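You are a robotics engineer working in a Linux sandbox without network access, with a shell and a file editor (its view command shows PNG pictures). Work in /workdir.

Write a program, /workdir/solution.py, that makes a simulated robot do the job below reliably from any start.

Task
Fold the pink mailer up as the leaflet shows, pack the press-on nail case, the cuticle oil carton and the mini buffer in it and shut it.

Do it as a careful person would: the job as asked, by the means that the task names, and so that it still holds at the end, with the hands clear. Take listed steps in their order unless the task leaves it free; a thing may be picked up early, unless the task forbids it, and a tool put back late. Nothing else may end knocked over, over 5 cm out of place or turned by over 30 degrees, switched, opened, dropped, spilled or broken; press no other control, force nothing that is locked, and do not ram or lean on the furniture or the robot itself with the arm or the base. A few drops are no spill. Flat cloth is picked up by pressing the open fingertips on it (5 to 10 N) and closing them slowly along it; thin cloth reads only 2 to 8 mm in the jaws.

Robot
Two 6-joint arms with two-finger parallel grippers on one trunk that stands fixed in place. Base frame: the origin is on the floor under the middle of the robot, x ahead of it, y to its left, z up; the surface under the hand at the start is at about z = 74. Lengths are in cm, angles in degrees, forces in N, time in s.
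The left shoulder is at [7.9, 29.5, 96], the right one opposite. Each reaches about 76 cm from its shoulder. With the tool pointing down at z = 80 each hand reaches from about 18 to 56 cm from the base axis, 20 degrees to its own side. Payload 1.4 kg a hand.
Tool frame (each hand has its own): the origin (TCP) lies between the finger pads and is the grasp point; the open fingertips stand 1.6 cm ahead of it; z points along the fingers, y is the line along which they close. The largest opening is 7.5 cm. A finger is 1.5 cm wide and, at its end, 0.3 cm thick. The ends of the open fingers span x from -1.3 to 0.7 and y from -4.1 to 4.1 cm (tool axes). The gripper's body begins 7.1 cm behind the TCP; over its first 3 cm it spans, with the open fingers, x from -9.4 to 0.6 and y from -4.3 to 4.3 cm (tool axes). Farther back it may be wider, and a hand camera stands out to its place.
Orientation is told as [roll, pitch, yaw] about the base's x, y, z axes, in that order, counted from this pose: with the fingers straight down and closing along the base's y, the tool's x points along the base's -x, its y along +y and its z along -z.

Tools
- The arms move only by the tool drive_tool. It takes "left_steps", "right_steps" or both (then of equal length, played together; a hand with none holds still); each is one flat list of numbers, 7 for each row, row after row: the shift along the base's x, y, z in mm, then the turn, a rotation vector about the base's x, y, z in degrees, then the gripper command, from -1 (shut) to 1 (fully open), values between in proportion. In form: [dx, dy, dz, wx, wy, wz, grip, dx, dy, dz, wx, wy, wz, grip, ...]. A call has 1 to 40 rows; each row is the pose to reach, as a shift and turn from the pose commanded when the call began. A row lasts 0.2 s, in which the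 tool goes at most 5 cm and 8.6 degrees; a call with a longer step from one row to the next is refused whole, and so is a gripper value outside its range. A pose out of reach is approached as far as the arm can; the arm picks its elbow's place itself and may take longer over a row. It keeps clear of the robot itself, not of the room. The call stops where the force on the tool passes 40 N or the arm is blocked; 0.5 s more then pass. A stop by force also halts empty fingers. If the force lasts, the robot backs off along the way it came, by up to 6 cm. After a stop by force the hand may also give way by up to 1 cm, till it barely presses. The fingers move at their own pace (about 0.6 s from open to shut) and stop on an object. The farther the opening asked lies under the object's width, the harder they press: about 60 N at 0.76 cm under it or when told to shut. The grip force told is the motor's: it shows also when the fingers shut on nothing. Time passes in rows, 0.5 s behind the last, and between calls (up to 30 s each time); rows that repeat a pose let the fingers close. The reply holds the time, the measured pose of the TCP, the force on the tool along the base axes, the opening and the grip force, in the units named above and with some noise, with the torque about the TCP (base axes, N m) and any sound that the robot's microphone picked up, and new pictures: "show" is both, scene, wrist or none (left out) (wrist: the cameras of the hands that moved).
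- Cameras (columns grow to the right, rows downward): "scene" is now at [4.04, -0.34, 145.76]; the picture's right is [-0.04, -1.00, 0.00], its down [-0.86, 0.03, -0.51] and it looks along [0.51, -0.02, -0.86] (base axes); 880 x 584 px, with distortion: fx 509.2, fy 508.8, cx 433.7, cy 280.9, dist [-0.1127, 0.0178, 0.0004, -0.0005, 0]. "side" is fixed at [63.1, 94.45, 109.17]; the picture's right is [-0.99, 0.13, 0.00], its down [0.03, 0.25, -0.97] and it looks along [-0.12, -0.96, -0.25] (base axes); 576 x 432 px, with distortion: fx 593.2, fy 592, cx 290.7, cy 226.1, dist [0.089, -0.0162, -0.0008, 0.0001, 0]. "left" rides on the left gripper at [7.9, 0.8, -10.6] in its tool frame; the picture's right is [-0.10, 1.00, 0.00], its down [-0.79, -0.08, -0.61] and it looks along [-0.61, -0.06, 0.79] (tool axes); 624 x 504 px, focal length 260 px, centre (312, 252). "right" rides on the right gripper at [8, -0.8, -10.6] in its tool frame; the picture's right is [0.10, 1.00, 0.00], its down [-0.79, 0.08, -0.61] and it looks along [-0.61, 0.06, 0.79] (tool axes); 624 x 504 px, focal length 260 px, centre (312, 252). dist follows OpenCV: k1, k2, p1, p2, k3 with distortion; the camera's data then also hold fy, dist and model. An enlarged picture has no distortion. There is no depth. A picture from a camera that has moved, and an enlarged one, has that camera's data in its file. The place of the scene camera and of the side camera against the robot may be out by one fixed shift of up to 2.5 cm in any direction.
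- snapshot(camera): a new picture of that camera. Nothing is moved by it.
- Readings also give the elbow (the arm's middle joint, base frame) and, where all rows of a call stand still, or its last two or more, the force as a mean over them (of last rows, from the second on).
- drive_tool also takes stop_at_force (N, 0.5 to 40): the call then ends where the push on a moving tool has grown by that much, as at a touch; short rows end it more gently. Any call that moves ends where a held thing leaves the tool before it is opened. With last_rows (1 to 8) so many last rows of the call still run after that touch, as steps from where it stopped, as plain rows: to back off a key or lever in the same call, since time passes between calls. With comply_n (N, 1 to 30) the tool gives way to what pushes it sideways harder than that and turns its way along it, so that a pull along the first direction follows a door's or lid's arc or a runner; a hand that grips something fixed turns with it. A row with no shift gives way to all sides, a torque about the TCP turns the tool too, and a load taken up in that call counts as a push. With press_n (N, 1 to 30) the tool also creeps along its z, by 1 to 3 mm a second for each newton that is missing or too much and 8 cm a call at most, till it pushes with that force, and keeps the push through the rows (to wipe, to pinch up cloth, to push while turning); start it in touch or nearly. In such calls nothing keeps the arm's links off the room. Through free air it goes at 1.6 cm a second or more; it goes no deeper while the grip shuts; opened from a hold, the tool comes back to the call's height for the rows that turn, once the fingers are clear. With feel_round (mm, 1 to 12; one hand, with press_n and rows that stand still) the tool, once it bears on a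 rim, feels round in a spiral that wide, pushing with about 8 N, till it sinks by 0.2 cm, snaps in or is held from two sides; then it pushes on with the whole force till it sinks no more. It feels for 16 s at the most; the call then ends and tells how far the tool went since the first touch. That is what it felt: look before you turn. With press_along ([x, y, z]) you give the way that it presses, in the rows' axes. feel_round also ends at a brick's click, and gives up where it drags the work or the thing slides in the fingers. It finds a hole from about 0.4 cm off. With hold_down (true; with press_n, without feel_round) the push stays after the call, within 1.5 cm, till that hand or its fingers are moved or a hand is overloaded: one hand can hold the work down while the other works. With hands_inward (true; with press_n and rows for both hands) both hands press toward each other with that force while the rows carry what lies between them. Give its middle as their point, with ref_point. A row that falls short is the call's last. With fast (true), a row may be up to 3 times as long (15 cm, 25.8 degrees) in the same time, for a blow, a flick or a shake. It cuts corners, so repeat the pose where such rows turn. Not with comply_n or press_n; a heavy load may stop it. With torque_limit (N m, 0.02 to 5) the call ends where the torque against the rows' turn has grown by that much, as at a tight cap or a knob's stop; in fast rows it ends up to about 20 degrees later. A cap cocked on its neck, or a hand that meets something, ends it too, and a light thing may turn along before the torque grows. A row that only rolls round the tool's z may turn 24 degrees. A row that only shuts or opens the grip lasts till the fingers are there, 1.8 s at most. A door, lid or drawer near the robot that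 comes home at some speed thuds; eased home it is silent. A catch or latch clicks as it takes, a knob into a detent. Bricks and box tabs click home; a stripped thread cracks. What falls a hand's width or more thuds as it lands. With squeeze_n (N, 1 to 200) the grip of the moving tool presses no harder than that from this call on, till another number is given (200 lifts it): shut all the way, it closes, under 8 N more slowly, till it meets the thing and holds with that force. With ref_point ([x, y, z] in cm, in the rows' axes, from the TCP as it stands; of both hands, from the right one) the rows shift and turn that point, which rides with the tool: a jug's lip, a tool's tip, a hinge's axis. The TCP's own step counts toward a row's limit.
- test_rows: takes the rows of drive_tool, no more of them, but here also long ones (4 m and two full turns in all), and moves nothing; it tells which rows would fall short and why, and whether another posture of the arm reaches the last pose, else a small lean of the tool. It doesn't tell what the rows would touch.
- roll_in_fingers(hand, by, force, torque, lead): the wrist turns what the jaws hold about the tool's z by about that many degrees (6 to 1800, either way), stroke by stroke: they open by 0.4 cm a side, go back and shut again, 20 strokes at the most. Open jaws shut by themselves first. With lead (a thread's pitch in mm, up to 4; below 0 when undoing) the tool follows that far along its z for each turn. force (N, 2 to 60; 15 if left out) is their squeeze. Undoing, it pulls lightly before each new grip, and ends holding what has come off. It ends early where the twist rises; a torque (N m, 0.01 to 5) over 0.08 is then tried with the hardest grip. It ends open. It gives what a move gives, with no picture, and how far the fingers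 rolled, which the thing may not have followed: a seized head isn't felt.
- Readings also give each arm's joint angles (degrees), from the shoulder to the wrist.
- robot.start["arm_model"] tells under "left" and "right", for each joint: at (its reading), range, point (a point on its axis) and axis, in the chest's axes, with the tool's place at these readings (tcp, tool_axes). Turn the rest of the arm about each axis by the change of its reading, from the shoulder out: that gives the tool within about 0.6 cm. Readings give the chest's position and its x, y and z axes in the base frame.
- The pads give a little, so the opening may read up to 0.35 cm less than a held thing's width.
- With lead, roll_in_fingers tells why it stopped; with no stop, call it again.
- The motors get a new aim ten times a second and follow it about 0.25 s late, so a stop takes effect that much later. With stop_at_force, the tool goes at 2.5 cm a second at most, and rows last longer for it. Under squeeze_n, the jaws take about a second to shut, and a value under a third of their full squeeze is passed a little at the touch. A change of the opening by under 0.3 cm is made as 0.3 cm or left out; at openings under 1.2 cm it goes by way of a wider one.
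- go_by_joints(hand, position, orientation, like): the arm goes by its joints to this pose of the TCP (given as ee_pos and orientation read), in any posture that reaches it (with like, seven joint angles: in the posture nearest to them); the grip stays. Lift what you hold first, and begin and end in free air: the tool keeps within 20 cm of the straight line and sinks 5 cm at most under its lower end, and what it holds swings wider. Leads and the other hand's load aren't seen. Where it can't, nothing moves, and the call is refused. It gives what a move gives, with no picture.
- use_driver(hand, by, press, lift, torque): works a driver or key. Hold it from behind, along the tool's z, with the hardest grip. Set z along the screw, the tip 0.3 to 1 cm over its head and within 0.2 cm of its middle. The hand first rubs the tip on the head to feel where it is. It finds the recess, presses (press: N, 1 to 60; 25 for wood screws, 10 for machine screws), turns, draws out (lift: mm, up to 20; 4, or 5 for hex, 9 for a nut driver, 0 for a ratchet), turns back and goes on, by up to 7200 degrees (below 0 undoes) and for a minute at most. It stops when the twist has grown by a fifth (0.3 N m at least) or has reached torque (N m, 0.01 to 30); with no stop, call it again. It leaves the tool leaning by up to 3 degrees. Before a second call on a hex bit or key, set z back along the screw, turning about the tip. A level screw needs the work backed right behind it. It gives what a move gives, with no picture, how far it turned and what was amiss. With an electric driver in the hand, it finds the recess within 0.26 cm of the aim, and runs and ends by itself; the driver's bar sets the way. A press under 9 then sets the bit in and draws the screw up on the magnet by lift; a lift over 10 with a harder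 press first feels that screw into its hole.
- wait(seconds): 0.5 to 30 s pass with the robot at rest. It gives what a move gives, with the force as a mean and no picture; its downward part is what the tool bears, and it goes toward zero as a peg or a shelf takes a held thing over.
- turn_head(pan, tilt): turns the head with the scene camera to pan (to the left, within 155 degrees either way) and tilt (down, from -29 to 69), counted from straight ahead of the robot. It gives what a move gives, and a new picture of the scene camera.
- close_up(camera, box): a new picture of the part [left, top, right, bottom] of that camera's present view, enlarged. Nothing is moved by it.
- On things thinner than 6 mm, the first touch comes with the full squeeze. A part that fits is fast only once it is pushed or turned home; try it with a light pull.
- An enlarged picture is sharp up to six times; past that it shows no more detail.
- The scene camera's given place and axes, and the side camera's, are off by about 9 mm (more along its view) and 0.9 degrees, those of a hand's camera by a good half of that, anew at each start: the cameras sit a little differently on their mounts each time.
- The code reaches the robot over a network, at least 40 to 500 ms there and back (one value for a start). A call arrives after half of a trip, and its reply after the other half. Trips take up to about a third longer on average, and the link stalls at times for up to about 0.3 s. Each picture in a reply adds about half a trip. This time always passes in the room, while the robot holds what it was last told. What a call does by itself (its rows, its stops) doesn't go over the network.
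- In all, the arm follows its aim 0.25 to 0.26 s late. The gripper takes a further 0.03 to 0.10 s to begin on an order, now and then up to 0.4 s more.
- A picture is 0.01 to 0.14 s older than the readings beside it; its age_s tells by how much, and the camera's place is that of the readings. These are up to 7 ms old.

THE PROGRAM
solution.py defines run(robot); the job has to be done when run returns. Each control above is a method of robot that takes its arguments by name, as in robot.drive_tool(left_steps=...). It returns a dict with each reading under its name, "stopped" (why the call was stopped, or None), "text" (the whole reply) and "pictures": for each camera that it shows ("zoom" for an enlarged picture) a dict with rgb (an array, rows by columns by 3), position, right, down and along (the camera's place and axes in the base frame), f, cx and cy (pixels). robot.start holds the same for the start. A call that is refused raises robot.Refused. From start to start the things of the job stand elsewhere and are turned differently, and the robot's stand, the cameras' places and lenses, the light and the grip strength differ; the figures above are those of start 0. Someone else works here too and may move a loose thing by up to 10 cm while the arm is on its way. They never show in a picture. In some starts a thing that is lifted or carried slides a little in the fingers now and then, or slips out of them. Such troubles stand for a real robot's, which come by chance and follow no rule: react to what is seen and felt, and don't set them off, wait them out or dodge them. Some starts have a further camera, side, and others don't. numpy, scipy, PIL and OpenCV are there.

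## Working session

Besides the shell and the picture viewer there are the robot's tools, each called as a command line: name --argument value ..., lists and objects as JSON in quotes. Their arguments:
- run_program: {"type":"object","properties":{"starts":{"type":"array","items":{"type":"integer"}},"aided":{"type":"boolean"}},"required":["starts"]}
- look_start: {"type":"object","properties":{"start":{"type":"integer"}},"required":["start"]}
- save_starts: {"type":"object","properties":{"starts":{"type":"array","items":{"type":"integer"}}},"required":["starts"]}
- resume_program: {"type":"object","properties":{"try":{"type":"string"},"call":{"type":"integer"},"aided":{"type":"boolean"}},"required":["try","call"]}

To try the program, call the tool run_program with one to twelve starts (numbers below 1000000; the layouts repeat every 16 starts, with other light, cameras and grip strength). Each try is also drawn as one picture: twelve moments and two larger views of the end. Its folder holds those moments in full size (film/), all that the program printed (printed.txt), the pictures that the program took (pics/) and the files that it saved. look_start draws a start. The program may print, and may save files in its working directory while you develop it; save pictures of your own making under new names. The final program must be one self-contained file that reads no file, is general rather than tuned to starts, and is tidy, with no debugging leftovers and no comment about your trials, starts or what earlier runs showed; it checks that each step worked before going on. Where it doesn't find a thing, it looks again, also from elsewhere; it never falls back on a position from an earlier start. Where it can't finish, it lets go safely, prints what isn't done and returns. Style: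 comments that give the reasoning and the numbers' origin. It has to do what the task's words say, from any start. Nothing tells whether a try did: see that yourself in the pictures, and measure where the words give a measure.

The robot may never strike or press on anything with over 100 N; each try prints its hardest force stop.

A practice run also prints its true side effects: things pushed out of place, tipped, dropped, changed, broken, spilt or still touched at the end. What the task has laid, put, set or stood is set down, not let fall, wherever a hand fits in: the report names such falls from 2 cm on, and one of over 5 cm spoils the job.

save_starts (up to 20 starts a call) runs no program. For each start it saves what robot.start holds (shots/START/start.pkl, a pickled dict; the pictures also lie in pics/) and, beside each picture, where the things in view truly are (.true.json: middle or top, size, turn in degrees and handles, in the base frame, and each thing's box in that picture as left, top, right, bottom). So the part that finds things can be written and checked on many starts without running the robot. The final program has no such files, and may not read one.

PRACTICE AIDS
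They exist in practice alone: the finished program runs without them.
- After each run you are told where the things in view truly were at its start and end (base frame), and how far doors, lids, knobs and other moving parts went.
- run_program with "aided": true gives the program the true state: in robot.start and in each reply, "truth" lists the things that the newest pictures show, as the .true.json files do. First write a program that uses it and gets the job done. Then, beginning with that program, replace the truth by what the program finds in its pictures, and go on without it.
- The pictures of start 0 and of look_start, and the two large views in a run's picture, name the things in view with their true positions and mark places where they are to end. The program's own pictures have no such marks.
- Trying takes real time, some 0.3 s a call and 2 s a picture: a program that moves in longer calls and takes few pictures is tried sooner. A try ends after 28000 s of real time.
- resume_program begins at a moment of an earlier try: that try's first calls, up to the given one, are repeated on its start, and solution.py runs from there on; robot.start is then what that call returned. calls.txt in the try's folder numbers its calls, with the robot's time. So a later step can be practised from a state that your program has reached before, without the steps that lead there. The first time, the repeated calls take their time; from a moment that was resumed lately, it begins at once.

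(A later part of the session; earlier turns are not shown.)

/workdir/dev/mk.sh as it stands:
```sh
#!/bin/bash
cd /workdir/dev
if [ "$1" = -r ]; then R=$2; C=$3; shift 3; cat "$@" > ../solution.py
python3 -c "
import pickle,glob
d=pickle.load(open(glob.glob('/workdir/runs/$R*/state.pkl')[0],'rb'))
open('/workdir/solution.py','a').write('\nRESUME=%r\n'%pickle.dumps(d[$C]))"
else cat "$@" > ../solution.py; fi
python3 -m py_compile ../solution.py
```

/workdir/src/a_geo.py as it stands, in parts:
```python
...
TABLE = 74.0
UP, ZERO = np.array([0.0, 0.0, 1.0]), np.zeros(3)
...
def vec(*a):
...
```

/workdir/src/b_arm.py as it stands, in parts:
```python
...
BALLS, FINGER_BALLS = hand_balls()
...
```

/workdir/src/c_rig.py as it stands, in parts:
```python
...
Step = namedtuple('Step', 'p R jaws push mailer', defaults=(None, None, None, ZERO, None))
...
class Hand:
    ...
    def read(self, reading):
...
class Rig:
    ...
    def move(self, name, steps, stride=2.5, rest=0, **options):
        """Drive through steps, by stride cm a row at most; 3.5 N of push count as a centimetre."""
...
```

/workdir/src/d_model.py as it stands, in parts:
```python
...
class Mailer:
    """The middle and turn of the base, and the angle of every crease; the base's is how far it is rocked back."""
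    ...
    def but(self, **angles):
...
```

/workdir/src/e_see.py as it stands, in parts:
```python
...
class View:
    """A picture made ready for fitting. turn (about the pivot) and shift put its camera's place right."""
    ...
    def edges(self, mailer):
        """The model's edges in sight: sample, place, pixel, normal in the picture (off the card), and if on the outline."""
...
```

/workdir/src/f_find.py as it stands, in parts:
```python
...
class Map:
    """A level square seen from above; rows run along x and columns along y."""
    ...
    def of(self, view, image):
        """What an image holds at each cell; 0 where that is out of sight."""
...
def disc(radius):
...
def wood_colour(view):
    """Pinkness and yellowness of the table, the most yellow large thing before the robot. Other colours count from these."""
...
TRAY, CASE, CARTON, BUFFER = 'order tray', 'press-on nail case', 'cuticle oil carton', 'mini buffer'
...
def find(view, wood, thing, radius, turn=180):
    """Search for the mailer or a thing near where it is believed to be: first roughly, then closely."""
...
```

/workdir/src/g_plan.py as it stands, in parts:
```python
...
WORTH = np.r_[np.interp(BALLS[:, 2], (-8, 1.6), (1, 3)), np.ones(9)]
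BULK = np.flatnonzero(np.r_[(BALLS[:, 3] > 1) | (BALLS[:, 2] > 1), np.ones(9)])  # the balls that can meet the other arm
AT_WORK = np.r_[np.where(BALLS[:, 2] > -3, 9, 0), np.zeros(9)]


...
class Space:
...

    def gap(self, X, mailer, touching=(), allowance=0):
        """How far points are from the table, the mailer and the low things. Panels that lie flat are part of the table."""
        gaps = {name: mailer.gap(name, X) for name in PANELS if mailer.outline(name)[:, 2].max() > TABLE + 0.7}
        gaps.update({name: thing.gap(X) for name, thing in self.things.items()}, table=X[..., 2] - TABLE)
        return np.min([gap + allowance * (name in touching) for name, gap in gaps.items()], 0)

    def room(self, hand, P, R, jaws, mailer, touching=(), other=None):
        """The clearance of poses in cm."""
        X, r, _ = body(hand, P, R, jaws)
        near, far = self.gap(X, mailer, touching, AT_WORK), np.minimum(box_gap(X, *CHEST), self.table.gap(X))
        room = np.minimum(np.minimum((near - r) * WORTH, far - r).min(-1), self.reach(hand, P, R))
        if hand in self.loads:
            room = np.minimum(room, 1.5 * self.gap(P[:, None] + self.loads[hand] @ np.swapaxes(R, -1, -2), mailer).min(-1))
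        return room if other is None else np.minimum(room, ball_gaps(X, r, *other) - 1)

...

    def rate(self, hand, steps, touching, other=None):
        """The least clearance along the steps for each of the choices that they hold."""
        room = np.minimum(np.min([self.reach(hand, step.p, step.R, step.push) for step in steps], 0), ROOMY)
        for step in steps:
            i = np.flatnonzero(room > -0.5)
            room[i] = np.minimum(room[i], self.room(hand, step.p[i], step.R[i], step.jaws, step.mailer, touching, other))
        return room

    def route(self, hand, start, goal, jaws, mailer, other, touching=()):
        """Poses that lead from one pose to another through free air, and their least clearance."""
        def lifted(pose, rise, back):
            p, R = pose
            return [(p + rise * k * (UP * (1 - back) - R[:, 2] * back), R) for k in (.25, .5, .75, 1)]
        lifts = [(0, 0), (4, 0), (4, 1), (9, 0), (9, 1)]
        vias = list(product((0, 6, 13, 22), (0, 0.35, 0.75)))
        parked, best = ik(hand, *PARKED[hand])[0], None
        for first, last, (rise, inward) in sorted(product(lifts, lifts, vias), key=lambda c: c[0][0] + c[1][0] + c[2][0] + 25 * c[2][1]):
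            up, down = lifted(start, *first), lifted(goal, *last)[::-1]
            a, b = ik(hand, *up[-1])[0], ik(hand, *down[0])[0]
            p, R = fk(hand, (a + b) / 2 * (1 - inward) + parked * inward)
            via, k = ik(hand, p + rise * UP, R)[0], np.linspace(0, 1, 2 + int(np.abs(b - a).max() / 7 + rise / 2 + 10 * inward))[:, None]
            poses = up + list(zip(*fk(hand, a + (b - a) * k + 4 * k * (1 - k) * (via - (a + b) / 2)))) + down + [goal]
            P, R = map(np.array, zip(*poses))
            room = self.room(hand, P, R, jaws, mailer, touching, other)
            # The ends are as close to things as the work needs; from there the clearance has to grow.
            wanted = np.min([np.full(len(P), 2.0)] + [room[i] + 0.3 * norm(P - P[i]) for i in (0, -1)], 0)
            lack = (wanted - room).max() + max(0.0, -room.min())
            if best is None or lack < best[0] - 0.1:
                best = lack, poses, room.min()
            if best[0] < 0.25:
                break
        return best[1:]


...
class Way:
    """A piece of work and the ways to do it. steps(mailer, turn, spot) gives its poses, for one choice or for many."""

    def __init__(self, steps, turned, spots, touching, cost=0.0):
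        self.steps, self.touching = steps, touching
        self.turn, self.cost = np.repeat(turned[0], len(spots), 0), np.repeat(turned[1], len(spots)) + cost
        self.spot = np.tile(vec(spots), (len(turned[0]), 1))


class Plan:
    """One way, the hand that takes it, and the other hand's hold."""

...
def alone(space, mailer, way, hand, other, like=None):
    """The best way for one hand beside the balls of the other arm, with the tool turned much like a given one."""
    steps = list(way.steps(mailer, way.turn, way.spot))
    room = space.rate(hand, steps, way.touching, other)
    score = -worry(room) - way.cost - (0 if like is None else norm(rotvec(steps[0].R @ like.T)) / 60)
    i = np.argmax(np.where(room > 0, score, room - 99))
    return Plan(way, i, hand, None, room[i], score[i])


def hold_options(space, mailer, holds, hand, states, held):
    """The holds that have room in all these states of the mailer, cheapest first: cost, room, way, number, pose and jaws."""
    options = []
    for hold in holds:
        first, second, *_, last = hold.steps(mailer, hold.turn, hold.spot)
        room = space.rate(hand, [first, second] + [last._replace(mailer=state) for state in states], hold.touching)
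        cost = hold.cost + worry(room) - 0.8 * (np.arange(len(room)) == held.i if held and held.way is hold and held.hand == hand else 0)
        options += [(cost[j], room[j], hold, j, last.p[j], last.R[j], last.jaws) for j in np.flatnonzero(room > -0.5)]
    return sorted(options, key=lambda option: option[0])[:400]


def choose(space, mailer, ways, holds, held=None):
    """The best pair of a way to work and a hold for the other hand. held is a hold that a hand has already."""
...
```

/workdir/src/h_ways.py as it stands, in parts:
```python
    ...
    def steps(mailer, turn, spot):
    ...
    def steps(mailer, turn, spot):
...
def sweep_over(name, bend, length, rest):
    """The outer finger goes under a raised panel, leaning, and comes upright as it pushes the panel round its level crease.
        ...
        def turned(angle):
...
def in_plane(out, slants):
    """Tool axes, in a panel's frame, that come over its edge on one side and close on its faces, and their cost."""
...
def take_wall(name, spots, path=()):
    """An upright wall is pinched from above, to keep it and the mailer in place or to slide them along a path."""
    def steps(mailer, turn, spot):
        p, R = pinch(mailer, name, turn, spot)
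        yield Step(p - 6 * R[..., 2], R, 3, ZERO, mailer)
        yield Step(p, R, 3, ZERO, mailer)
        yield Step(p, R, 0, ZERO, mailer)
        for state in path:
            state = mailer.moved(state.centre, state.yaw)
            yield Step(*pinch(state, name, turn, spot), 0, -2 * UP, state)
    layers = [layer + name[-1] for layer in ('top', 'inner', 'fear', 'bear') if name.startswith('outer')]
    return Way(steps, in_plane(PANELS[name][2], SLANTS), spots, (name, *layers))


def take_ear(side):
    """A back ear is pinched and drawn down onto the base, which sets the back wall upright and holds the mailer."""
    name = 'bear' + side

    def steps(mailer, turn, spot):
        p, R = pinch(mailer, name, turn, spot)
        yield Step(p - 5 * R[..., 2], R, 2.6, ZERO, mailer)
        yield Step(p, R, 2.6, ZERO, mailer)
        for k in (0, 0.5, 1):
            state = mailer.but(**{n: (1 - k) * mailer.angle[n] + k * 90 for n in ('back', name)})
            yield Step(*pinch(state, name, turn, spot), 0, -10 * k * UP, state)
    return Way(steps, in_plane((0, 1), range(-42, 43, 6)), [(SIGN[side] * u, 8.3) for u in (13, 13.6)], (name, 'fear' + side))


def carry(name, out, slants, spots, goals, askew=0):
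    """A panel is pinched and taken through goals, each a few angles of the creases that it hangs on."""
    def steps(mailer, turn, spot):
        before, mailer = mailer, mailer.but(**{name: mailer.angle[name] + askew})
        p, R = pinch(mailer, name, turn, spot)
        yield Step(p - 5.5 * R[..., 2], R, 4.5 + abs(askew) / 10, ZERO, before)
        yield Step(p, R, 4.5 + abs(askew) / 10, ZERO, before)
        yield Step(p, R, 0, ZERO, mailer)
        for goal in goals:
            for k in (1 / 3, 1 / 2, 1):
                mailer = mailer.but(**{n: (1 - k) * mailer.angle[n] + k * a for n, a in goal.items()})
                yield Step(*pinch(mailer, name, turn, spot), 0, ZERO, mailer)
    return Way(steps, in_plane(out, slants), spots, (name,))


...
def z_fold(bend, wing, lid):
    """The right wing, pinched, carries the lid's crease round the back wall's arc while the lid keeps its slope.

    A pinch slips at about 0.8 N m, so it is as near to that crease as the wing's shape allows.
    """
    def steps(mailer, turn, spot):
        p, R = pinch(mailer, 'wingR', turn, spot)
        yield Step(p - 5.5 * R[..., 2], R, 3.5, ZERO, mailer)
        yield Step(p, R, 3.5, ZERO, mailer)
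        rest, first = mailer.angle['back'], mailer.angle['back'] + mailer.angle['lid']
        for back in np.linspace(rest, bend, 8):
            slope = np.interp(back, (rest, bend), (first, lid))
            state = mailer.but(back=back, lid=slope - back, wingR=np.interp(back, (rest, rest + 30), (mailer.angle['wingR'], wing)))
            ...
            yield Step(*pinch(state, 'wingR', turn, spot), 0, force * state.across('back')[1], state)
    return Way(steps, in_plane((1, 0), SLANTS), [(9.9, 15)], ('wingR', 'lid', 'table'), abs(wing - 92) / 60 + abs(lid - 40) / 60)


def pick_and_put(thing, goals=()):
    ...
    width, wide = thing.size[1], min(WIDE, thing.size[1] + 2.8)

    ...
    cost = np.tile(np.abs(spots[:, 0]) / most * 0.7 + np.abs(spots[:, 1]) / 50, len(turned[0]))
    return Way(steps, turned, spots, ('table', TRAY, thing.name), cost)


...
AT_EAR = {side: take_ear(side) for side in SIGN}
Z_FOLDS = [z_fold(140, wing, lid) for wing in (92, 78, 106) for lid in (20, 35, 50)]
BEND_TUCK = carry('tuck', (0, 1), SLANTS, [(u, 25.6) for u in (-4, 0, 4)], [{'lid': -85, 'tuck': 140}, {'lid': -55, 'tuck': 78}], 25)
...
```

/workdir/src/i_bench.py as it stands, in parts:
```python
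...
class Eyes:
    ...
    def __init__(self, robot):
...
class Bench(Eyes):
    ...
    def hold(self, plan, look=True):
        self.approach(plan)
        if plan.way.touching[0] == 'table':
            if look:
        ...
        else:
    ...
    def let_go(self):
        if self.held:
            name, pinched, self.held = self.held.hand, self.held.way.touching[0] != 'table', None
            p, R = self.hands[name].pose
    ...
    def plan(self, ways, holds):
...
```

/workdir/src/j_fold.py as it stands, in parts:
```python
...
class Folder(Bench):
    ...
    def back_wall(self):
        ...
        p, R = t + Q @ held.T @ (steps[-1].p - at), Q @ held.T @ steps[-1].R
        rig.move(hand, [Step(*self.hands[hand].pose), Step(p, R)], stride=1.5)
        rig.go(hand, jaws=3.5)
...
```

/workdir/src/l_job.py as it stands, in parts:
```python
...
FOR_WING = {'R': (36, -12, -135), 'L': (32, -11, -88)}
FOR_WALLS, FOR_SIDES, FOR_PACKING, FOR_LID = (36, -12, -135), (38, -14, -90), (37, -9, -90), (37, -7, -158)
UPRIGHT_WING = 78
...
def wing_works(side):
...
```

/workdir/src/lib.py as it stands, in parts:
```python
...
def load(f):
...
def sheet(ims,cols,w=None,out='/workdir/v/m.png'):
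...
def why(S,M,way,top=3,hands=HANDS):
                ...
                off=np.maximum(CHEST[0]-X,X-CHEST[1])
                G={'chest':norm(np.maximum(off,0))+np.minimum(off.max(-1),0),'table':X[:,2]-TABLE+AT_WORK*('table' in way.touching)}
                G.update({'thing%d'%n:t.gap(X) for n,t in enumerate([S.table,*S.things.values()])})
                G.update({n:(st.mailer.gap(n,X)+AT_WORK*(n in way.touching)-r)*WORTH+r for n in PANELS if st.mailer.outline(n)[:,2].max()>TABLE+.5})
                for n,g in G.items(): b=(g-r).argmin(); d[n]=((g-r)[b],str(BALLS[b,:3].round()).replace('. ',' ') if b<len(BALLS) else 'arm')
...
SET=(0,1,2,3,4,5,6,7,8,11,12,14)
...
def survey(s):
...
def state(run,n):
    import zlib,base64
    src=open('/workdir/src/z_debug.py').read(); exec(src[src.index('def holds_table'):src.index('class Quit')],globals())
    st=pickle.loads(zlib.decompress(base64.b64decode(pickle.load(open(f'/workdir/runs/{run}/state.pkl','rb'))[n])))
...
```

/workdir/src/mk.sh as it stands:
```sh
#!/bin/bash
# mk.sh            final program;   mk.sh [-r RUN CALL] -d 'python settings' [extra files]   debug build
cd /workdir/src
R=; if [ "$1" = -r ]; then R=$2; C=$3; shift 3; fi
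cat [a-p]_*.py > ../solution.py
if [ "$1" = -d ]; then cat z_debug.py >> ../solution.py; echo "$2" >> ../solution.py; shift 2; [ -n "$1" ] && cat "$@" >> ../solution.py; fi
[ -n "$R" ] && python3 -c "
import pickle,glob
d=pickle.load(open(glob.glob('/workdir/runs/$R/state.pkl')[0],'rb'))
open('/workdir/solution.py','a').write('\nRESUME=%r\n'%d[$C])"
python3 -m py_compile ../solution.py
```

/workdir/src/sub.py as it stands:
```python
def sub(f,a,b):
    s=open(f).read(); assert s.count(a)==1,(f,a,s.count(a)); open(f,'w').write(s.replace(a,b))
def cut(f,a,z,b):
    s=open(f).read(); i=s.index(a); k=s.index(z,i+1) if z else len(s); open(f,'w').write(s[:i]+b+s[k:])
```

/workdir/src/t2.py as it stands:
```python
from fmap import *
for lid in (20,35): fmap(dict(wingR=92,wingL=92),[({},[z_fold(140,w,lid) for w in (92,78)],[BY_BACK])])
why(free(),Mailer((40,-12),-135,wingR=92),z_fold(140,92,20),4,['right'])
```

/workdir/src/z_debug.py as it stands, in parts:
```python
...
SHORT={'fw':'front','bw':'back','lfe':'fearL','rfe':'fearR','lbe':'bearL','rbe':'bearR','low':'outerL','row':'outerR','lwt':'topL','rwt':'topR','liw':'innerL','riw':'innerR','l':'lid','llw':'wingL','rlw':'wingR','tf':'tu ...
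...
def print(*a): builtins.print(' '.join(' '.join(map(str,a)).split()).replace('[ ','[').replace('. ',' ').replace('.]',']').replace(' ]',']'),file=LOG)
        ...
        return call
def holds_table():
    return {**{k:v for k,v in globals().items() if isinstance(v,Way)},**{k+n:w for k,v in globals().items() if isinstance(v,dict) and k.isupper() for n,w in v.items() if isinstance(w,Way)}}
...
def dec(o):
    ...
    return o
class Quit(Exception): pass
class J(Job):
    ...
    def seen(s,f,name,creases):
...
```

```bash
cd /workdir/src; python3 - <<'EOF'
from sub import *
sub('g_plan.py',"AT_WORK = np.r_[np.where(BALLS[:, 2] > -3, 9, 0), np.zeros(9)]","AT_WORK = np.r_[np.where(BALLS[:, 2] > -3, 9, 0), np.zeros(9)]\nPINCHING = np.where(np.arange(len(WORTH)) < FINGER_BALLS, 9, 0)")
sub('g_plan.py',"def gap(self, X, mailer, touching=(), allowance=0):","def gap(self, X, mailer, way=None):")
sub('g_plan.py',"return np.min([gap + allowance * (name in touching) for name, gap in gaps.items()], 0)","return np.min([gap + (way.allowance(name) if way else 0) for name, gap in gaps.items()], 0)")
sub('g_plan.py',"jaws, mailer, touching=(), other=None):","jaws, mailer, way=None, other=None):")
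sub('g_plan.py',"self.gap(X, mailer, touching, AT_WORK)","self.gap(X, mailer, way)")
sub('g_plan.py',"def rate(self, hand, steps, touching, other=None)","def rate(self, hand, steps, way, other=None)")
sub('g_plan.py',"step.mailer, touching, other))","step.mailer, way, other))")
sub('g_plan.py',"mailer, other, touching=()):","mailer, other):")
sub('g_plan.py',"jaws, mailer, touching, other)\n","jaws, mailer, None, other)\n")
s=open('g_plan.py').read().replace("steps, way.touching","steps, way").replace("hold.touching)","hold)"); open('g_plan.py','w').write(s)
sub('g_plan.py',"""    def __init__(self, steps, turned, spots, touching, cost=0.0):
        self.steps, self.touching = steps, touching
""","""    def __init__(self, steps, turned, spots, touching=(), pinched=None, cost=0.0):
        self.steps, self.touching, self.pinched = steps, touching, pinched
""")
sub('g_plan.py',"""(len(turned[0]), 1))
""","""(len(turned[0]), 1))

    def allowance(self, name):
        return PINCHING if name == self.pinched else AT_WORK * (name in self.touching)
""")
sub('h_ways.py',"spots, (name, *layers))","spots, layers, name)")
sub('h_ways.py',"(name, 'fear' + side))","('fear' + side,), name)")
sub('h_ways.py',"return Way(steps, in_plane(out, slants), spots, (name,))","return Way(steps, in_plane(out, slants), spots, pinched=name)")
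sub('h_ways.py',"('wingR', 'lid', 'table'), abs(wing - 92) / 60 + abs(lid - 40) / 60)","('lid', 'table'), 'wingR', abs(wing - 92) / 60 + abs(lid - 40) / 60)")
sub('h_ways.py',"('table', TRAY, thing.name), cost)","('table', TRAY, thing.name), cost=cost)")
sub('i_bench.py',"if plan.way.touching[0] == 'table':","if not plan.way.pinched:")
s=open('i_bench.py').read().replace("self.held.way.touching[0] != 'table'","self.held.way.pinched").replace("plan.way.touching[0]","plan.way.pinched"); open('i_bench.py','w').write(s)
s=open('lib.py').read().replace("AT_WORK*('table' in way.touching)","way.allowance('table')").replace("AT_WORK*(n in way.touching)","way.allowance(n)"); open('lib.py','w').write(s)
EOF
time OMP_NUM_THREADS=1 python3 t2.py
```

```text
x (34, 39, 44) y (-24, -16, -8, 0)
 -165 r19 r23 r16 r19 | r19 r23 r19 r24 | r18 r25 r19 r25 
 -145 r19 r19 r19 r19 | r22 r23 r23 r23 | r08 r25 r23 r23 
 -125 r15 r19 r19 r19 | r25 r23 r21 r21 | r17 r21 r23 r16 
 -105 r22 r22 r21 r15 | r22 r23 r20 r10 | r19 r25 r25 r18 
  -85 r16 r22 r22   . | r17 r18 r18 r19 | r00 r19 r14 r22 
x (34, 39, 44) y (-24, -16, -8, 0)
 -165 r19 r19 r08 r18 | r19 r19 r12 r25 | r06 r19 r19 r25 
 -145 r19 r16 r16 r16 | r19 r19 r16 r16 |   . r25 r25 r19 
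 -125 r15 r19 r17 r13 |   .   . r04 r01 | r10 r13 r21 r16 
 -105   .   .   .   . |   .   . r01 r02 | r04 r15 r17 r18 
  -85   .   .   .   . | r05   . r03 r04 | r00 r14 r14 r16 
   r 1 z [ 0. -0. -1.] x [ 0. -1.  0.] [ 9.9 15. ] thing0 3.5@0arm wingR 3.9@9[-3  1 -8.] table 5.5@1[-5  1 -4.]
   r 3 z [ 0.   0.3 -1. ] x [ 0.  -1.  -0.3] [ 9.9 15. ] thing0 3.5@0arm wingR 4.5@4[-3 -1 -8.] table 6.5@1[-0  1 -5.]
   r 7 z [ 0.   0.5 -0.9] x [ 0.  -0.9 -0.5] [ 9.9 15. ] thing0 3.5@0arm wingR 5.8@4[-6 -1 -8.] table 6.0@1[-0  1 -5.]
   r 11 z [ 0.   0.7 -0.7] x [ 0.  -0.7 -0.7] [ 9.9 15. ] table 2.0@9[  8   0 -12.] thing0 3.5@0arm J5 4.0@9
real	0m25.504s
user	0m45.181s
sys	0m2.340s
```

```bash
cd /workdir/src; python3 - <<'EOF'
from sub import *
sub('h_ways.py',"for wing in (92, 78, 106) for lid in (20, 35, 50)]","for wing in (94, 80) for lid in (24, 38)]")
sub('j_fold.py',"rig.move(hand, [Step(*self.hands[hand].pose), Step(p, R)], stride=1.5)","""back = [step._replace(push=ZERO) for step in steps[::-1] if self.mailer.angle['back'] < step.mailer.angle['back'] < reached.angle['back']]
        rig.move(hand, back + [Step(p, R)], stride=1.5)""")
sub('l_job.py',"FOR_WALLS, FOR_SIDES, FOR_PACKING, FOR_LID = (36, -12, -135)","FOR_WALLS, FOR_SIDES, FOR_PACKING, FOR_LID = (38, -12, -135)")
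EOF
./mk.sh -d 'MAX_TRIES=2; WATCH=lambda s,n:s.k>3 and s.held and s.held.hand!=n and norm(s.hands[n].push)>0'
```

```text
(no output)
```

run_program --starts '[5,9,13]' --aided true

```text
start 5: the program ran to its end; ended at 162 s after 56 calls; force stops 0; side effects: none; picture: runs/108_start5/film.png
truly, at the start (base frame, cm): pink mailer middle [30.6, -13.9, 74.1], turned -106.0 degrees; press-on nail case middle [59.9, 16.3, 75.2], turned -45.0 degrees; pink mailer inside top [30.9, -14.0, 74.3], turned -106.0 degrees; cuticle oil carton middle [54.8, 11.3, 75.2], turned -45.0 degrees; mini buffer middle [50.8, 7.3, 75.2], turned -45.0 degrees; pink mailer back wall middle [39.3, -16.4, 74.1], turned to -0.0 degrees (shut 90.0, open 0.0); pink mailer left inner wall middle [36.1, 5.2, 74.1], turned to 0.0 degrees (shut 90.0, open 0.0); pink mailer right back ear middle [35.8, -28.0, 74.1], turned to 0.0 degrees (shut 90.0, open 0.0); pink mailer lid middle [47.8, -18.9, 74.1], turned to -0.0 degrees (shut 90.0, open 0.0); pink mailer left back ear middle [42.5, -4.7, 74.1], turned to 0.0 degrees (shut 90.0, open 0.0); pink mailer right outer wall middle [27.0, -26.4, 74.1], turned to -0.0 degrees (shut 90.0, open 0.0); pink mailer left wall top middle [35.1, 2.0, 74.1], turned to 0.0 degrees (shut 90.0, open 0.0); pink mailer front wall middle [21.9, -11.4, 74.1], turned to 0.0 degrees (shut 90.0, open 0.0); pink mailer left outer wall middle [34.2, -1.4, 74.1], turned to -0.0 degrees (shut 90.0, open 0.0); pink mailer right lid wing middle [44.8, -29.5, 74.1], turned to 0.0 degrees (shut 90.0, open 0.0); pink mailer right wall top middle [26.0, -29.7, 74.1], turned to 0.0 degrees (shut 90.0, open 0.0)
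truly, at the end (base frame, cm): pink mailer middle [28.9, -10.2, 74.2], turned -107.0 degrees; press-on nail case middle [59.9, 16.3, 75.2], turned -45.0 degrees; pink mailer inside top [29.3, -10.3, 74.3], turned -107.0 degrees; cuticle oil carton middle [54.8, 11.3, 75.2], turned -45.0 degrees; mini buffer middle [50.8, 7.3, 75.2], turned -45.0 degrees; mailer leaflet middle [47.8, -51.9, 87.3], turned -141.0 degrees; pink mailer right inner wall middle [23.1, -29.2, 74.2], turned to -0.0 degrees (shut 90.0, open 0.0); pink mailer right back ear middle [33.9, -24.3, 74.2], turned to 0.0 degrees (shut 90.0, open 0.0); pink mailer right wall top middle [24.1, -25.9, 74.2], turned to -0.0 degrees (shut 90.0, open 0.0); pink mailer right lid wing middle [42.9, -25.9, 74.2], turned to 0.1 degrees (shut 90.0, open 0.0); pink mailer right outer wall middle [25.1, -22.6, 74.2], turned to 0.0 degrees (shut 90.0, open 0.0)
truly, parts that move: pink mailer back wall turns from 90 (shut) to 0 (open) degrees: -0 at the start, -0 to -0 on the way, -0 at the end; pink mailer left inner wall turns from 90 (shut) to 0 (open) degrees: 0 at the start, 0 to 0 on the way, 0 at the end; pink mailer right back ear turns from 90 (shut) to 0 (open) degrees: 0 at the start, 0 to 0 on the way, 0 at the end; pink mailer lid turns from 90 (shut) to 0 (open) degrees: -0 at the start, -0 to -0 on the way, 0 at the end; pink mailer left back ear turns from 90 (shut) to 0 (open) degrees: 0 at the start, 0 to 0 on the way, 0 at the end; pink mailer right outer wall turns from 90 (shut) to 0 (open) degrees: -0 at the start, -0 to 0.1 on the way, 0 at the end; pink mailer left wall top turns from 90 (shut) to 0 (open) degrees: 0 at the start, 0 to 0 on the way, -0 at the end; pink mailer front wall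 turns from 90 (shut) to 0 (open) degrees: 0 at the start, 0 to 0 on the way, 0 at the end
== 56 bend the wings (278s, t=161)

start 9: the program ran to its end; ended at 118 s after 48 calls; force stops 0; side effects: nail mailer left back ear is still touched; picture: runs/108_start9/film.png
truly, at the start (base frame, cm): pink mailer middle [48.3, -21.2, 74.1], turned -88.0 degrees; press-on nail case middle [44.1, 24.9, 75.2], turned 4.0 degrees; pink mailer inside top [48.7, -21.2, 74.3], turned -88.0 degrees; cuticle oil carton middle [44.6, 17.7, 75.2], turned 4.0 degrees; mini buffer middle [45.0, 12.2, 75.2], turned 4.0 degrees; pink mailer left front ear middle [39.0, -9.4, 74.1], turned to -0.0 degrees (shut 90.0, open 0.0); pink mailer front wall middle [39.2, -21.5, 74.1], turned to 0.0 degrees (shut 90.0, open 0.0); pink mailer left outer wall middle [47.9, -8.2, 74.1], turned to -0.0 degrees (shut 90.0, open 0.0); pink mailer left wall top middle [47.8, -4.7, 74.1], turned to 0.0 degrees (shut 90.0, open 0.0); pink mailer left inner wall middle [47.6, -1.3, 74.1], turned to 0.0 degrees (shut 90.0, open 0.0); pink mailer right front ear middle [39.7, -33.6, 74.1], turned to -0.0 degrees (shut 90.0, open 0.0); pink mailer left back ear middle [56.8, -8.8, 74.1], turned to 0.0 degrees (shut 90.0, open 0.0); pink mailer back wall middle [57.3, -20.9, 74.1], turned to -0.0 degrees (shut 90.0, open 0.0); pink mailer right outer wall middle [48.7, -34.2, 74.1], turned to -0.0 degrees (shut 90.0, open 0.0); pink mailer right wall top middle [48.8, -37.7, 74.1], turned to 0.0 degrees (shut 90.0, open 0.0); pink mailer right back ear middle [57.5, -33.1, 74.1], turned to 0.0 degrees (shut 90.0, open 0.0)
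truly, at the end (base frame, cm): pink mailer middle [22.1, -16.2, 8.8], turned -68.0 degrees; press-on nail case middle [44.1, 24.9, 75.2], turned 4.0 degrees; pink mailer inside top [21.7, -16.3, 8.7], turned -68.0 degrees; cuticle oil carton middle [44.6, 17.7, 75.2], turned 4.0 degrees; mini buffer middle [45.0, 12.2, 75.2], turned 4.0 degrees
truly, parts that move: pink mailer left front ear turns from 90 (shut) to 0 (open) degrees: -0 at the start, -0 to -0 on the way, 0 at the end; pink mailer front wall turns from 90 (shut) to 0 (open) degrees: 0 at the start, 0 to 0 on the way, 0 at the end; pink mailer left outer wall turns from 90 (shut) to 0 (open) degrees: -0 at the start, -0 to 0.7 on the way, 0.7 at the end; pink mailer left wall top turns from 90 (shut) to 0 (open) degrees: 0 at the start, 0 to 0 on the way, 0 at the end; pink mailer left inner wall turns from 90 (shut) to 0 (open) degrees: 0 at the start, 0 to 0 on the way, 0 at the end; pink mailer right front ear turns from 90 (shut) to 0 (open) degrees: -0 at the start, -0 to -0 on the way, 0 at the end; pink mailer left back ear turns from 90 (shut) to 0 (open) degrees: 0 at the start, 0 to 0 on the way, 0 at the end; pink mailer back wall turns from 90 (shut) to 0 (open) degrees: -0 at the start, -1.6 to -0 on the way, -1.6 at the end
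== 48 bend the wings (241s, t=118)

start 13: the program ran to its end; ended at 398 s after 183 calls; force stops 0; side effects: nail mailer back is still touched; picture: runs/108_start13/film.png
truly, at the start (base frame, cm): pink mailer middle [34.6, -12.1, 74.1], turned -148.0 degrees; press-on nail case middle [62.6, 8.4, 75.2], turned -180.0 degrees; pink mailer inside top [34.9, -12.4, 74.3], turned -148.0 degrees; cuticle oil carton middle [62.6, 15.6, 75.2], turned -180.0 degrees; mini buffer middle [62.6, 21.2, 75.2], turned -180.0 degrees; pink mailer front wall middle [29.8, -4.5, 74.1], turned to 0.0 degrees (shut 90.0, open 0.0); pink mailer right outer wall middle [23.6, -19.0, 74.1], turned to -0.0 degrees (shut 90.0, open 0.0); pink mailer back wall middle [39.5, -19.8, 74.1], turned to -0.0 degrees (shut 90.0, open 0.0); pink mailer right front ear middle [19.6, -11.0, 74.1], turned to -0.0 degrees (shut 90.0, open 0.0); pink mailer right wall top middle [20.7, -20.9, 74.1], turned to 0.0 degrees (shut 90.0, open 0.0); pink mailer left front ear middle [40.1, 1.9, 74.1], turned to -0.0 degrees (shut 90.0, open 0.0); pink mailer right back ear middle [29.2, -26.1, 74.1], turned to 0.0 degrees (shut 90.0, open 0.0); pink mailer right inner wall middle [17.8, -22.7, 74.1], turned to 0.0 degrees (shut 90.0, open 0.0); pink mailer left outer wall middle [45.6, -5.2, 74.1], turned to -0.0 degrees (shut 90.0, open 0.0); pink mailer left back ear middle [49.7, -13.2, 74.1], turned to 0.0 degrees (shut 90.0, open 0.0); pink mailer lid middle [44.2, -27.3, 74.1], turned to -0.0 degrees (shut 90.0, open 0.0)
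truly, at the end (base frame, cm): pink mailer middle [31.9, -11.0, 74.2], turned -90.0 degrees; press-on nail case middle [62.6, 8.4, 75.2], turned -180.0 degrees; pink mailer inside top [32.3, -11.0, 74.3], turned -90.0 degrees; cuticle oil carton middle [62.6, 15.6, 75.2], turned -180.0 degrees; mini buffer middle [62.6, 21.2, 75.2], turned -180.0 degrees; pink mailer back wall middle [41.0, -11.0, 74.1], turned to -0.0 degrees (shut 90.0, open 0.0); pink mailer right back ear middle [40.9, -23.1, 74.2], turned to 0.1 degrees (shut 90.0, open 0.0); pink mailer left lid wing middle [49.9, -2.2, 76.5], turned to 89.8 degrees (shut 90.0, open 0.0); pink mailer right lid wing middle [50.0, -20.1, 76.4], turned to 76.9 degrees (shut 90.0, open 0.0); pink mailer lid middle [49.9, -10.9, 74.1], turned to 0.0 degrees (shut 90.0, open 0.0); pink mailer right outer wall middle [32.0, -24.0, 74.2], turned to 0.0 degrees (shut 90.0, open 0.0); pink mailer right wall top middle [32.0, -27.5, 74.2], turned to -0.0 degrees (shut 90.0, open 0.0); pink mailer left back ear middle [40.8, 1.2, 74.2], turned to 0.1 degrees (shut 90.0, open 0.0); pink mailer tuck flap middle [58.4, -10.9, 74.2], turned to 0.8 degrees (shut 90.0, open 0.0); pink mailer right inner wall middle [32.0, -30.9, 74.2], turned to -0.0 degrees (shut 90.0, open 0.0); pink mailer front wall middle [22.9, -11.0, 74.2], turned to 0.0 degrees (shut 90.0, open 0.0)
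truly, parts that move: pink mailer front wall turns from 90 (shut) to 0 (open) degrees: 0 at the start, 0 to 0 on the way, 0 at the end; pink mailer right outer wall turns from 90 (shut) to 0 (open) degrees: -0 at the start, -0 to -0 on the way, 0 at the end; pink mailer back wall turns from 90 (shut) to 0 (open) degrees: -0 at the start, -0 to 0.1 on the way, -0 at the end; pink mailer right front ear turns from 90 (shut) to 0 (open) degrees: -0 at the start, -0 to -0 on the way, 0 at the end; pink mailer right wall top turns from 90 (shut) to 0 (open) degrees: 0 at the start, 0 to 0 on the way, -0 at the end; pink mailer left front ear turns from 90 (shut) to 0 (open) degrees: -0 at the start, -0 to -0 on the way, -0 at the end; pink mailer right back ear turns from 90 (shut) to 0 (open) degrees: 0 at the start, 0 to 0.1 on the way, 0.1 at the end; pink mailer right inner wall turns from 90 (shut) to 0 (open) degrees: 0 at the start, 0 to 0 on the way, -0 at the end
== 183 bend the wings (709s, t=397)
```

```bash
cd /workdir/runs; for s in 5 9 13; do echo "#### $s"; cat 108_start$s/log.txt; done
```

```text
#### 5
== 0 find the mailer (0s, t=0)
3 stock d[-0.2 1.7]-0 {x=30.6 y=-13.9 yaw=-106}
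== 3 bend the wings (11s, t=8)
5 look l by0.0 [0 0 0][0 0 0] d[-0.2 1.7]-0
Trying to bend the wings: the left hand does not see the mailer where it was.
14 stock wingR~0/0 wingL~0/0 d[-0.2 1.7]-0
== 14 bend the wings (64s, t=45)
16 look l by1.6 [-0.2 1.6 0.1][0 -1 2] d[-0.2 1.7]-0
24 stock d[-0 -0]0 {x=29.1 y=-10.0}
24 PLAN flip_up 2.4 l [-14 19] z[0.1 0.4 -0.9] x[0 -0.9 -0.4] | r [5 10] z[-0.1 0.1 -1] x[-0.5 -0.9 -0]
26 look r by0.5 [-0.2 0.2 0.4][-1 -4 5] d[-0 -0]0
31 look l by0.5 [-0.3 -0.3 0.3][1 -0 3] d[-0 -0]0
33 look l by0.2 [-0.5 -0.3 0.3][1 -0 2] d[-0 -0]0
40 measure l by0.2 [-0.4 -0.3 0.1][1 -0 3] wingL~16/16 d[0 -0]0 {wingL=16}
Trying to bend the wings: the hands have no room.
56 stock wingR~0/0 wingL~12/16 d[0.3 0.2]-0
== 56 bend the wings (278s, t=161)
#### 9
== 0 find the mailer (0s, t=0)
3 stock d[-1.1 -0.6]-0 {x=48.3 y=-21.2 yaw=-88}
== 3 bend the wings (11s, t=8)
5 look r by1.1 [-0.7 -0.8 0.1][-0 0 3] d[-1.1 -0.6]-0
>> 10 heard: thud
Trying to bend the wings: the pink mailer is not to be seen.
While getting clear: the pink mailer is not to be seen.
While getting clear: the pink mailer is not to be seen.
While getting clear: the pink mailer is not to be seen.
== 27 bend the wings (139s, t=69)
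27 PLAN flip_up 2.5 l [-14 19] z[0.1 0.2 -1] x[0 -1 -0.2] | r [5 10] z[-0.1 0.1 -1] x[-0.5 -0.9 -0]
29 look r by0.0 [0 0 0.1][0 -0 2] d[7 5.2]-20 {x=22.0 y=-16.2 yaw=-68 TILT 156}
Trying to bend the wings: the right hand does not see the mailer where it was.
While getting clear: the pink mailer is not to be seen.
While getting clear: the pink mailer is not to be seen.
While getting clear: the pink mailer is not to be seen.
== 48 bend the wings (241s, t=118)
#### 13
== 0 find the mailer (0s, t=0)
3 stock d[-1.9 -0.1]-0 {x=34.6 y=-12.1 yaw=-148}
== 3 bend the wings (9s, t=8)
3 PLAN flip_up 2.5 r [14 19] z[-0.1 -0 -1] x[-0 -1 0] | l [-5 10] z[0 0.4 -0.9] x[1 -0 0]
5 look l by1.9 [-1.8 0.6 -0.2][1 0 3] d[-1.9 -0.1]-0
10 look r by2.1 [-2 0.5 0.4][2 2 2] d[-1.9 -0.1]-0
12 look r by0.1 [-2.1 0.5 0.4][2 3 2] d[-1.9 -0.1]-0
19 measure r by0.4 [-2.1 0.7 0.1][1 2 2] wingR~19/20 d[-2 -0.1]-1 {wingR=20}
19 PLAN sweep_over 2.5 r [14 19] z[-0.1 -0.3 -1] x[0 -1 0.3] | l [-5 10] z[0 0.4 -0.9] x[1 -0 0]
21 look r by0.5 [-1.7 0.7 0.4][2 1 2] wingR~20/20 d[-2 -0.1]-1
25-34 follow wingR 168/172 [6.1 -4.4 4.6] {wingR=172}
39 measure r by0.9 [-2.5 0.2 0.3][2 0 1] wingR~89/89 d[-1.9 -0.1]-1 {wingR=89}
== 39 bend the wings (137s, t=68)
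43 look r by0.8 [-3 0.2 -0.4][2 -0 2] wingR~87/89 d[-1.9 -0.1]-1
46 grip wingR 0.22
52 stock d[0.3 -0.6]-0 {x=31.9 yaw=-89}
54 look r by1.1 [-0.2 -1.1 0.2][0 2 2] wingR~85/88 d[0.3 -0.6]-0
57 grip wingR 0.22
63 stock d[0.3 -0.4]-1 {wingR=87 y=-11.1}
65 look r by1.0 [-0.2 -1 0.2][-0 2 2] wingR~84/87 d[0.3 -0.4]-1
69 grip wingR 0.22
75 stock d[0.2 -0.4]-1 {wingR=84}
75 PLAN flip_up 2.5 l [-14 19] z[0.1 0.4 -0.9] x[0 -0.9 -0.4] | r [5 10] z[0 0.2 -1] x[-0.5 -0.9 -0.2]
77 look r by0.9 [0.1 -0.8 -0.1][-1 2 2] d[0.2 -0.4]-1
82 look l by0.8 [0.3 -0.5 0][0 0 4] d[0.2 -0.4]-1
84 look l by0.4 [0 -0.6 0.3][0 2 4] d[0.2 -0.4]-1
>> 87 left hand out of reach, approached as far as the arm can: row 32 (row 32: the arm would meet the other arm; short by 0.3 cm and 0.0 degrees)
Trying to bend the wings: the left hand fell short: the arm would meet the other arm.
103 stock wingR~84/84 wingL~0/0 d[0.3 -0.2]0
== 103 bend the wings (409s, t=227)
105 look r by0.7 [-0.1 -0.7 0.1][0 2 2] wingR~82/84 d[0.3 -0.2]0
107 grip wingR 0.22
113 stock d[0.3 -0.2]-0
115 look r by0.7 [-0.1 -0.6 0.1][0 2 2] wingR~80/82 d[0.3 -0.2]-0
119 grip wingR 0.22
125 stock d[0.2 -0]-0 {wingR=81}
127 look r by0.6 [-0.1 -0.6 0.1][0 2 2] wingR~78/81 d[0.2 -0]-0
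131 grip wingR 0.22
137 stock d[0.3 -0]-1 {wingR=78}
139 look r by0.5 [-0.1 -0.5 0.1][0 2 2] wingR~76/78 d[0.3 -0]-1
142 grip wingR 0.22
148 stock d[0.2 0]-0
148 PLAN flip_up 1.8 l [-14 19] z[0.1 0.4 -0.9] x[0 -0.9 -0.4] | r [5 10] z[-0.1 0.1 -1] x[-0.5 -0.9 -0]
150 look r by0.6 [0.1 -0.5 -0.1][-1 2 2] d[0.2 0]-0
155 look l by0.3 [0.2 -0.2 0.1][0 1 4] d[0.2 0]-0
157 look l by0.2 [0.1 -0.3 0.1][0 1 4] d[0.2 0]-0
164 measure l by0.3 [0.1 -0.3 -0.2][0 1 4] wingL~35/36 d[0.3 -0]-0 {wingL=36}
164 PLAN sweep_over 2.0 l [-14 19] z[0.2 0.3 -0.9] x[0.4 -0.9 -0.2] | r [5 10] z[-0.1 0.1 -1] x[-0.5 -0.9 -0]
166 look l by0.5 [0.4 -0.3 -0.3][1 4 4] wingL~35/36 d[0.3 -0]-0
170-178 follow wingL 168/172 [-7.8 -8.9 4.3] {wingL=172}
183 measure l by0.6 [0.3 0.3 -0.3][-0 1 4] wingL~90/90 d[0.3 0]-0 {wingL=90}
== 183 bend the wings (709s, t=397)
```

```bash
cd /workdir/src; cat >> lib.py <<'EOF'
def view(run,n):
    src=open('/workdir/src/z_debug.py').read(); exec(src[src.index('SHORT='):src.index('LOG=')]+src[src.index('def holds_table'):src.index('class Quit')],globals())
    f=n if isinstance(n,str) else _g.glob(f'/workdir/runs/{run}/view{n:04d}*.pkl')[0]
    d=pickle.load(open(f,'rb')); v=View({**d['cam'],'rgb':cv2.imdecode(d['jpg'],1)[...,::-1].copy()},d['pivot']); v.turn,v.shift,v.wood=d['turn'],d['shift'],d['wood']
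    v.blind=np.float32(np.unpackbits(d['blind'])[:v.pink.size].reshape(v.pink.shape)); v.M=dec(d['M']); v.truth=T=d['T']
    if T: m=T['pink mailer']; v.T=Mailer(m['centre'],m['yaw'],**{SHORT[''.join(w[0] for w in n.split()[2:])]:t['now'] for n,t in T.items() if 'now' in t and n.startswith('pink mailer')})
    return v
def draw(v,M):
    im=v.rgb[...,::-1].copy(); im[v.blind>0]=im[v.blind>0]*.7; i,X,px,N,rim=v.edges(M)
    for p,r in zip(px,rim): cv2.circle(im,tuple(np.int32(p*16)),20,(0,140,0) if r else (200,0,0),-1,cv2.LINE_AA,4)
    return im
def tabim(v,tab):
    im=np.uint8(np.dstack([tab.map.of(v,v.rgb[...,k]) for k in (2,1,0)])); im[tab.free<0,2]=255; im[tab.inside<0]//=2; return im[::-1,::-1][20:215].copy()
EOF
cat > t2.py <<'EOF'
from lib import *
ims=[]
v=view('108_start9',3); j=state('108_start9',3); v.turn,v.shift=j.head_turn,j.head_shift; ims+=[draw(v,j.mailer),tabim(v,j.space.table)]
v=view('108_start5',5); ims.append(draw(v,v.M)); seen,q=find(v,wood_colour(v),v.M,6,12); print(wood_colour(v),v.wood,q,seen.centre-v.M.centre)
sheet(ims,3,620)
j=state('108_start5',56); S,M=j.space,j.mailer.but(wingL=16); why(S,M,sweep_over('wingL',168,10.6,16),2,['left'])
j=state('108_start13',103); S,M=j.space,j.mailer.but(wingL=19); why(S,M,sweep_over('wingL',168,10.6,19),2,['left']); print([(p:=choose(S,M.but(**a),w,h)) and p.room for a,w,h in wing_works('L')])
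EOF
python3 t2.py
```

```text
[np.float32(0.1024372), np.float32(0.14513014)] [np.float32(-0.06239812), np.float32(0.361225)] 0.2007215917110443 [-1.76 -5.28  0.  ]
   l 8 z [ 0.6  0.3 -0.7] x [ 0.2 -1.  -0.2] [-14.  19.] reach -2.9@10 thing1 0.1@1[-2  0  0.] table 3.2@1[-0  1 -5.]
   l 2 z [ 0.5  0.3 -0.8] x [ 0.1 -1.  -0.2] [-14.  19.] reach -5.8@10 thing1 0.2@1[-2  0  0.] table 4.0@1[-0  1 -5.]
   l 8 z [ 0.6  0.3 -0.7] x [ 0.2 -1.  -0.2] [-14.  19.] reach 1.1@9 thing1 2.1@1[-3  0 -1.] table 3.4@1[-0  1 -5.]
   l 2 z [ 0.5  0.3 -0.8] x [ 0.1 -1.  -0.2] [-14.  19.] reach -3.0@9 thing1 2.2@1[-3  0 -1.] table 4.0@1[-0  1 -5.]
[np.float32(2.4373453), np.float64(0.4249460667202129)]
```

View /workdir/v/m.png

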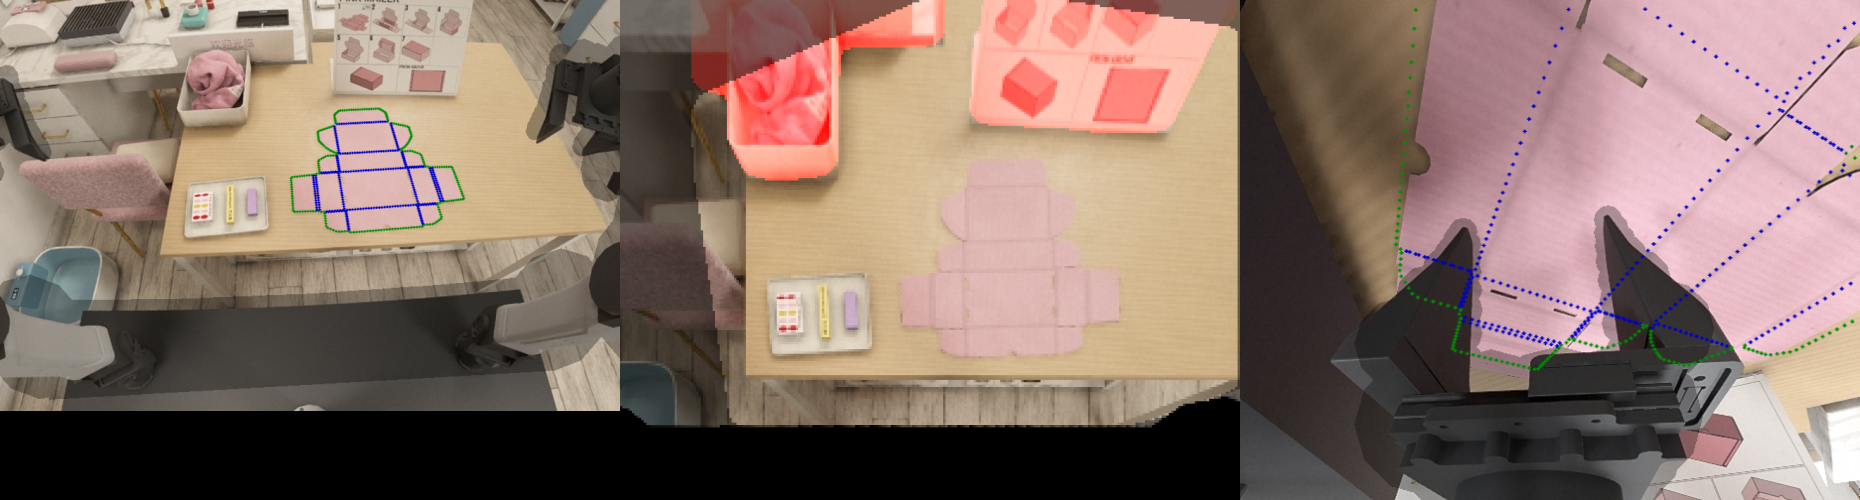

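```bash
cd /workdir/src; cat > t3.py <<'EOF'
from lib import *
D=[]
for s in SET:
    v,M,tray,tab,q=survey(s); D.append((s,v,M,tray))
for s in (9,13):
    v=view(f'108_start{s}',3); j=state(f'108_start{s}',3); v.turn,v.shift,v.wood=j.head_turn,j.head_shift,j.wood; D.append((s,v,j.mailer,j.space.things[TRAY]))
pickle.dump(D,open('/workdir/v/surveys.pkl','wb'))
EOF
python3 t3.py; cat > t2.py <<'EOF'
from lib import *
ims=[]
for s,v,M,tray in pickle.load(open('/workdir/v/surveys.pkl','rb')):
    if s not in (0,3,8,9,11,13): continue
    m=Map(vec(55,-5,TABLE),65,.5); pink,yellow,light=(m.of(v,cv2.GaussianBlur(a-b,(0,0),1.2)) for a,b in zip((v.pink,v.yellow,v.light),(*v.wood,0)))
    grey=2*pink-yellow; g=lambda a:cv2.morphologyEx(a,cv2.MORPH_GRADIENT,disc(1))
    ims.append(np.vstack([np.uint8(np.dstack([a]*3).clip(0,255))[::-1,::-1][20:215] for a in (grey*400+60,g(yellow)*1500,g(light)*1000)]))
sheet(ims,6,310)
EOF
python3 t2.py
```

```text
(no output)
```

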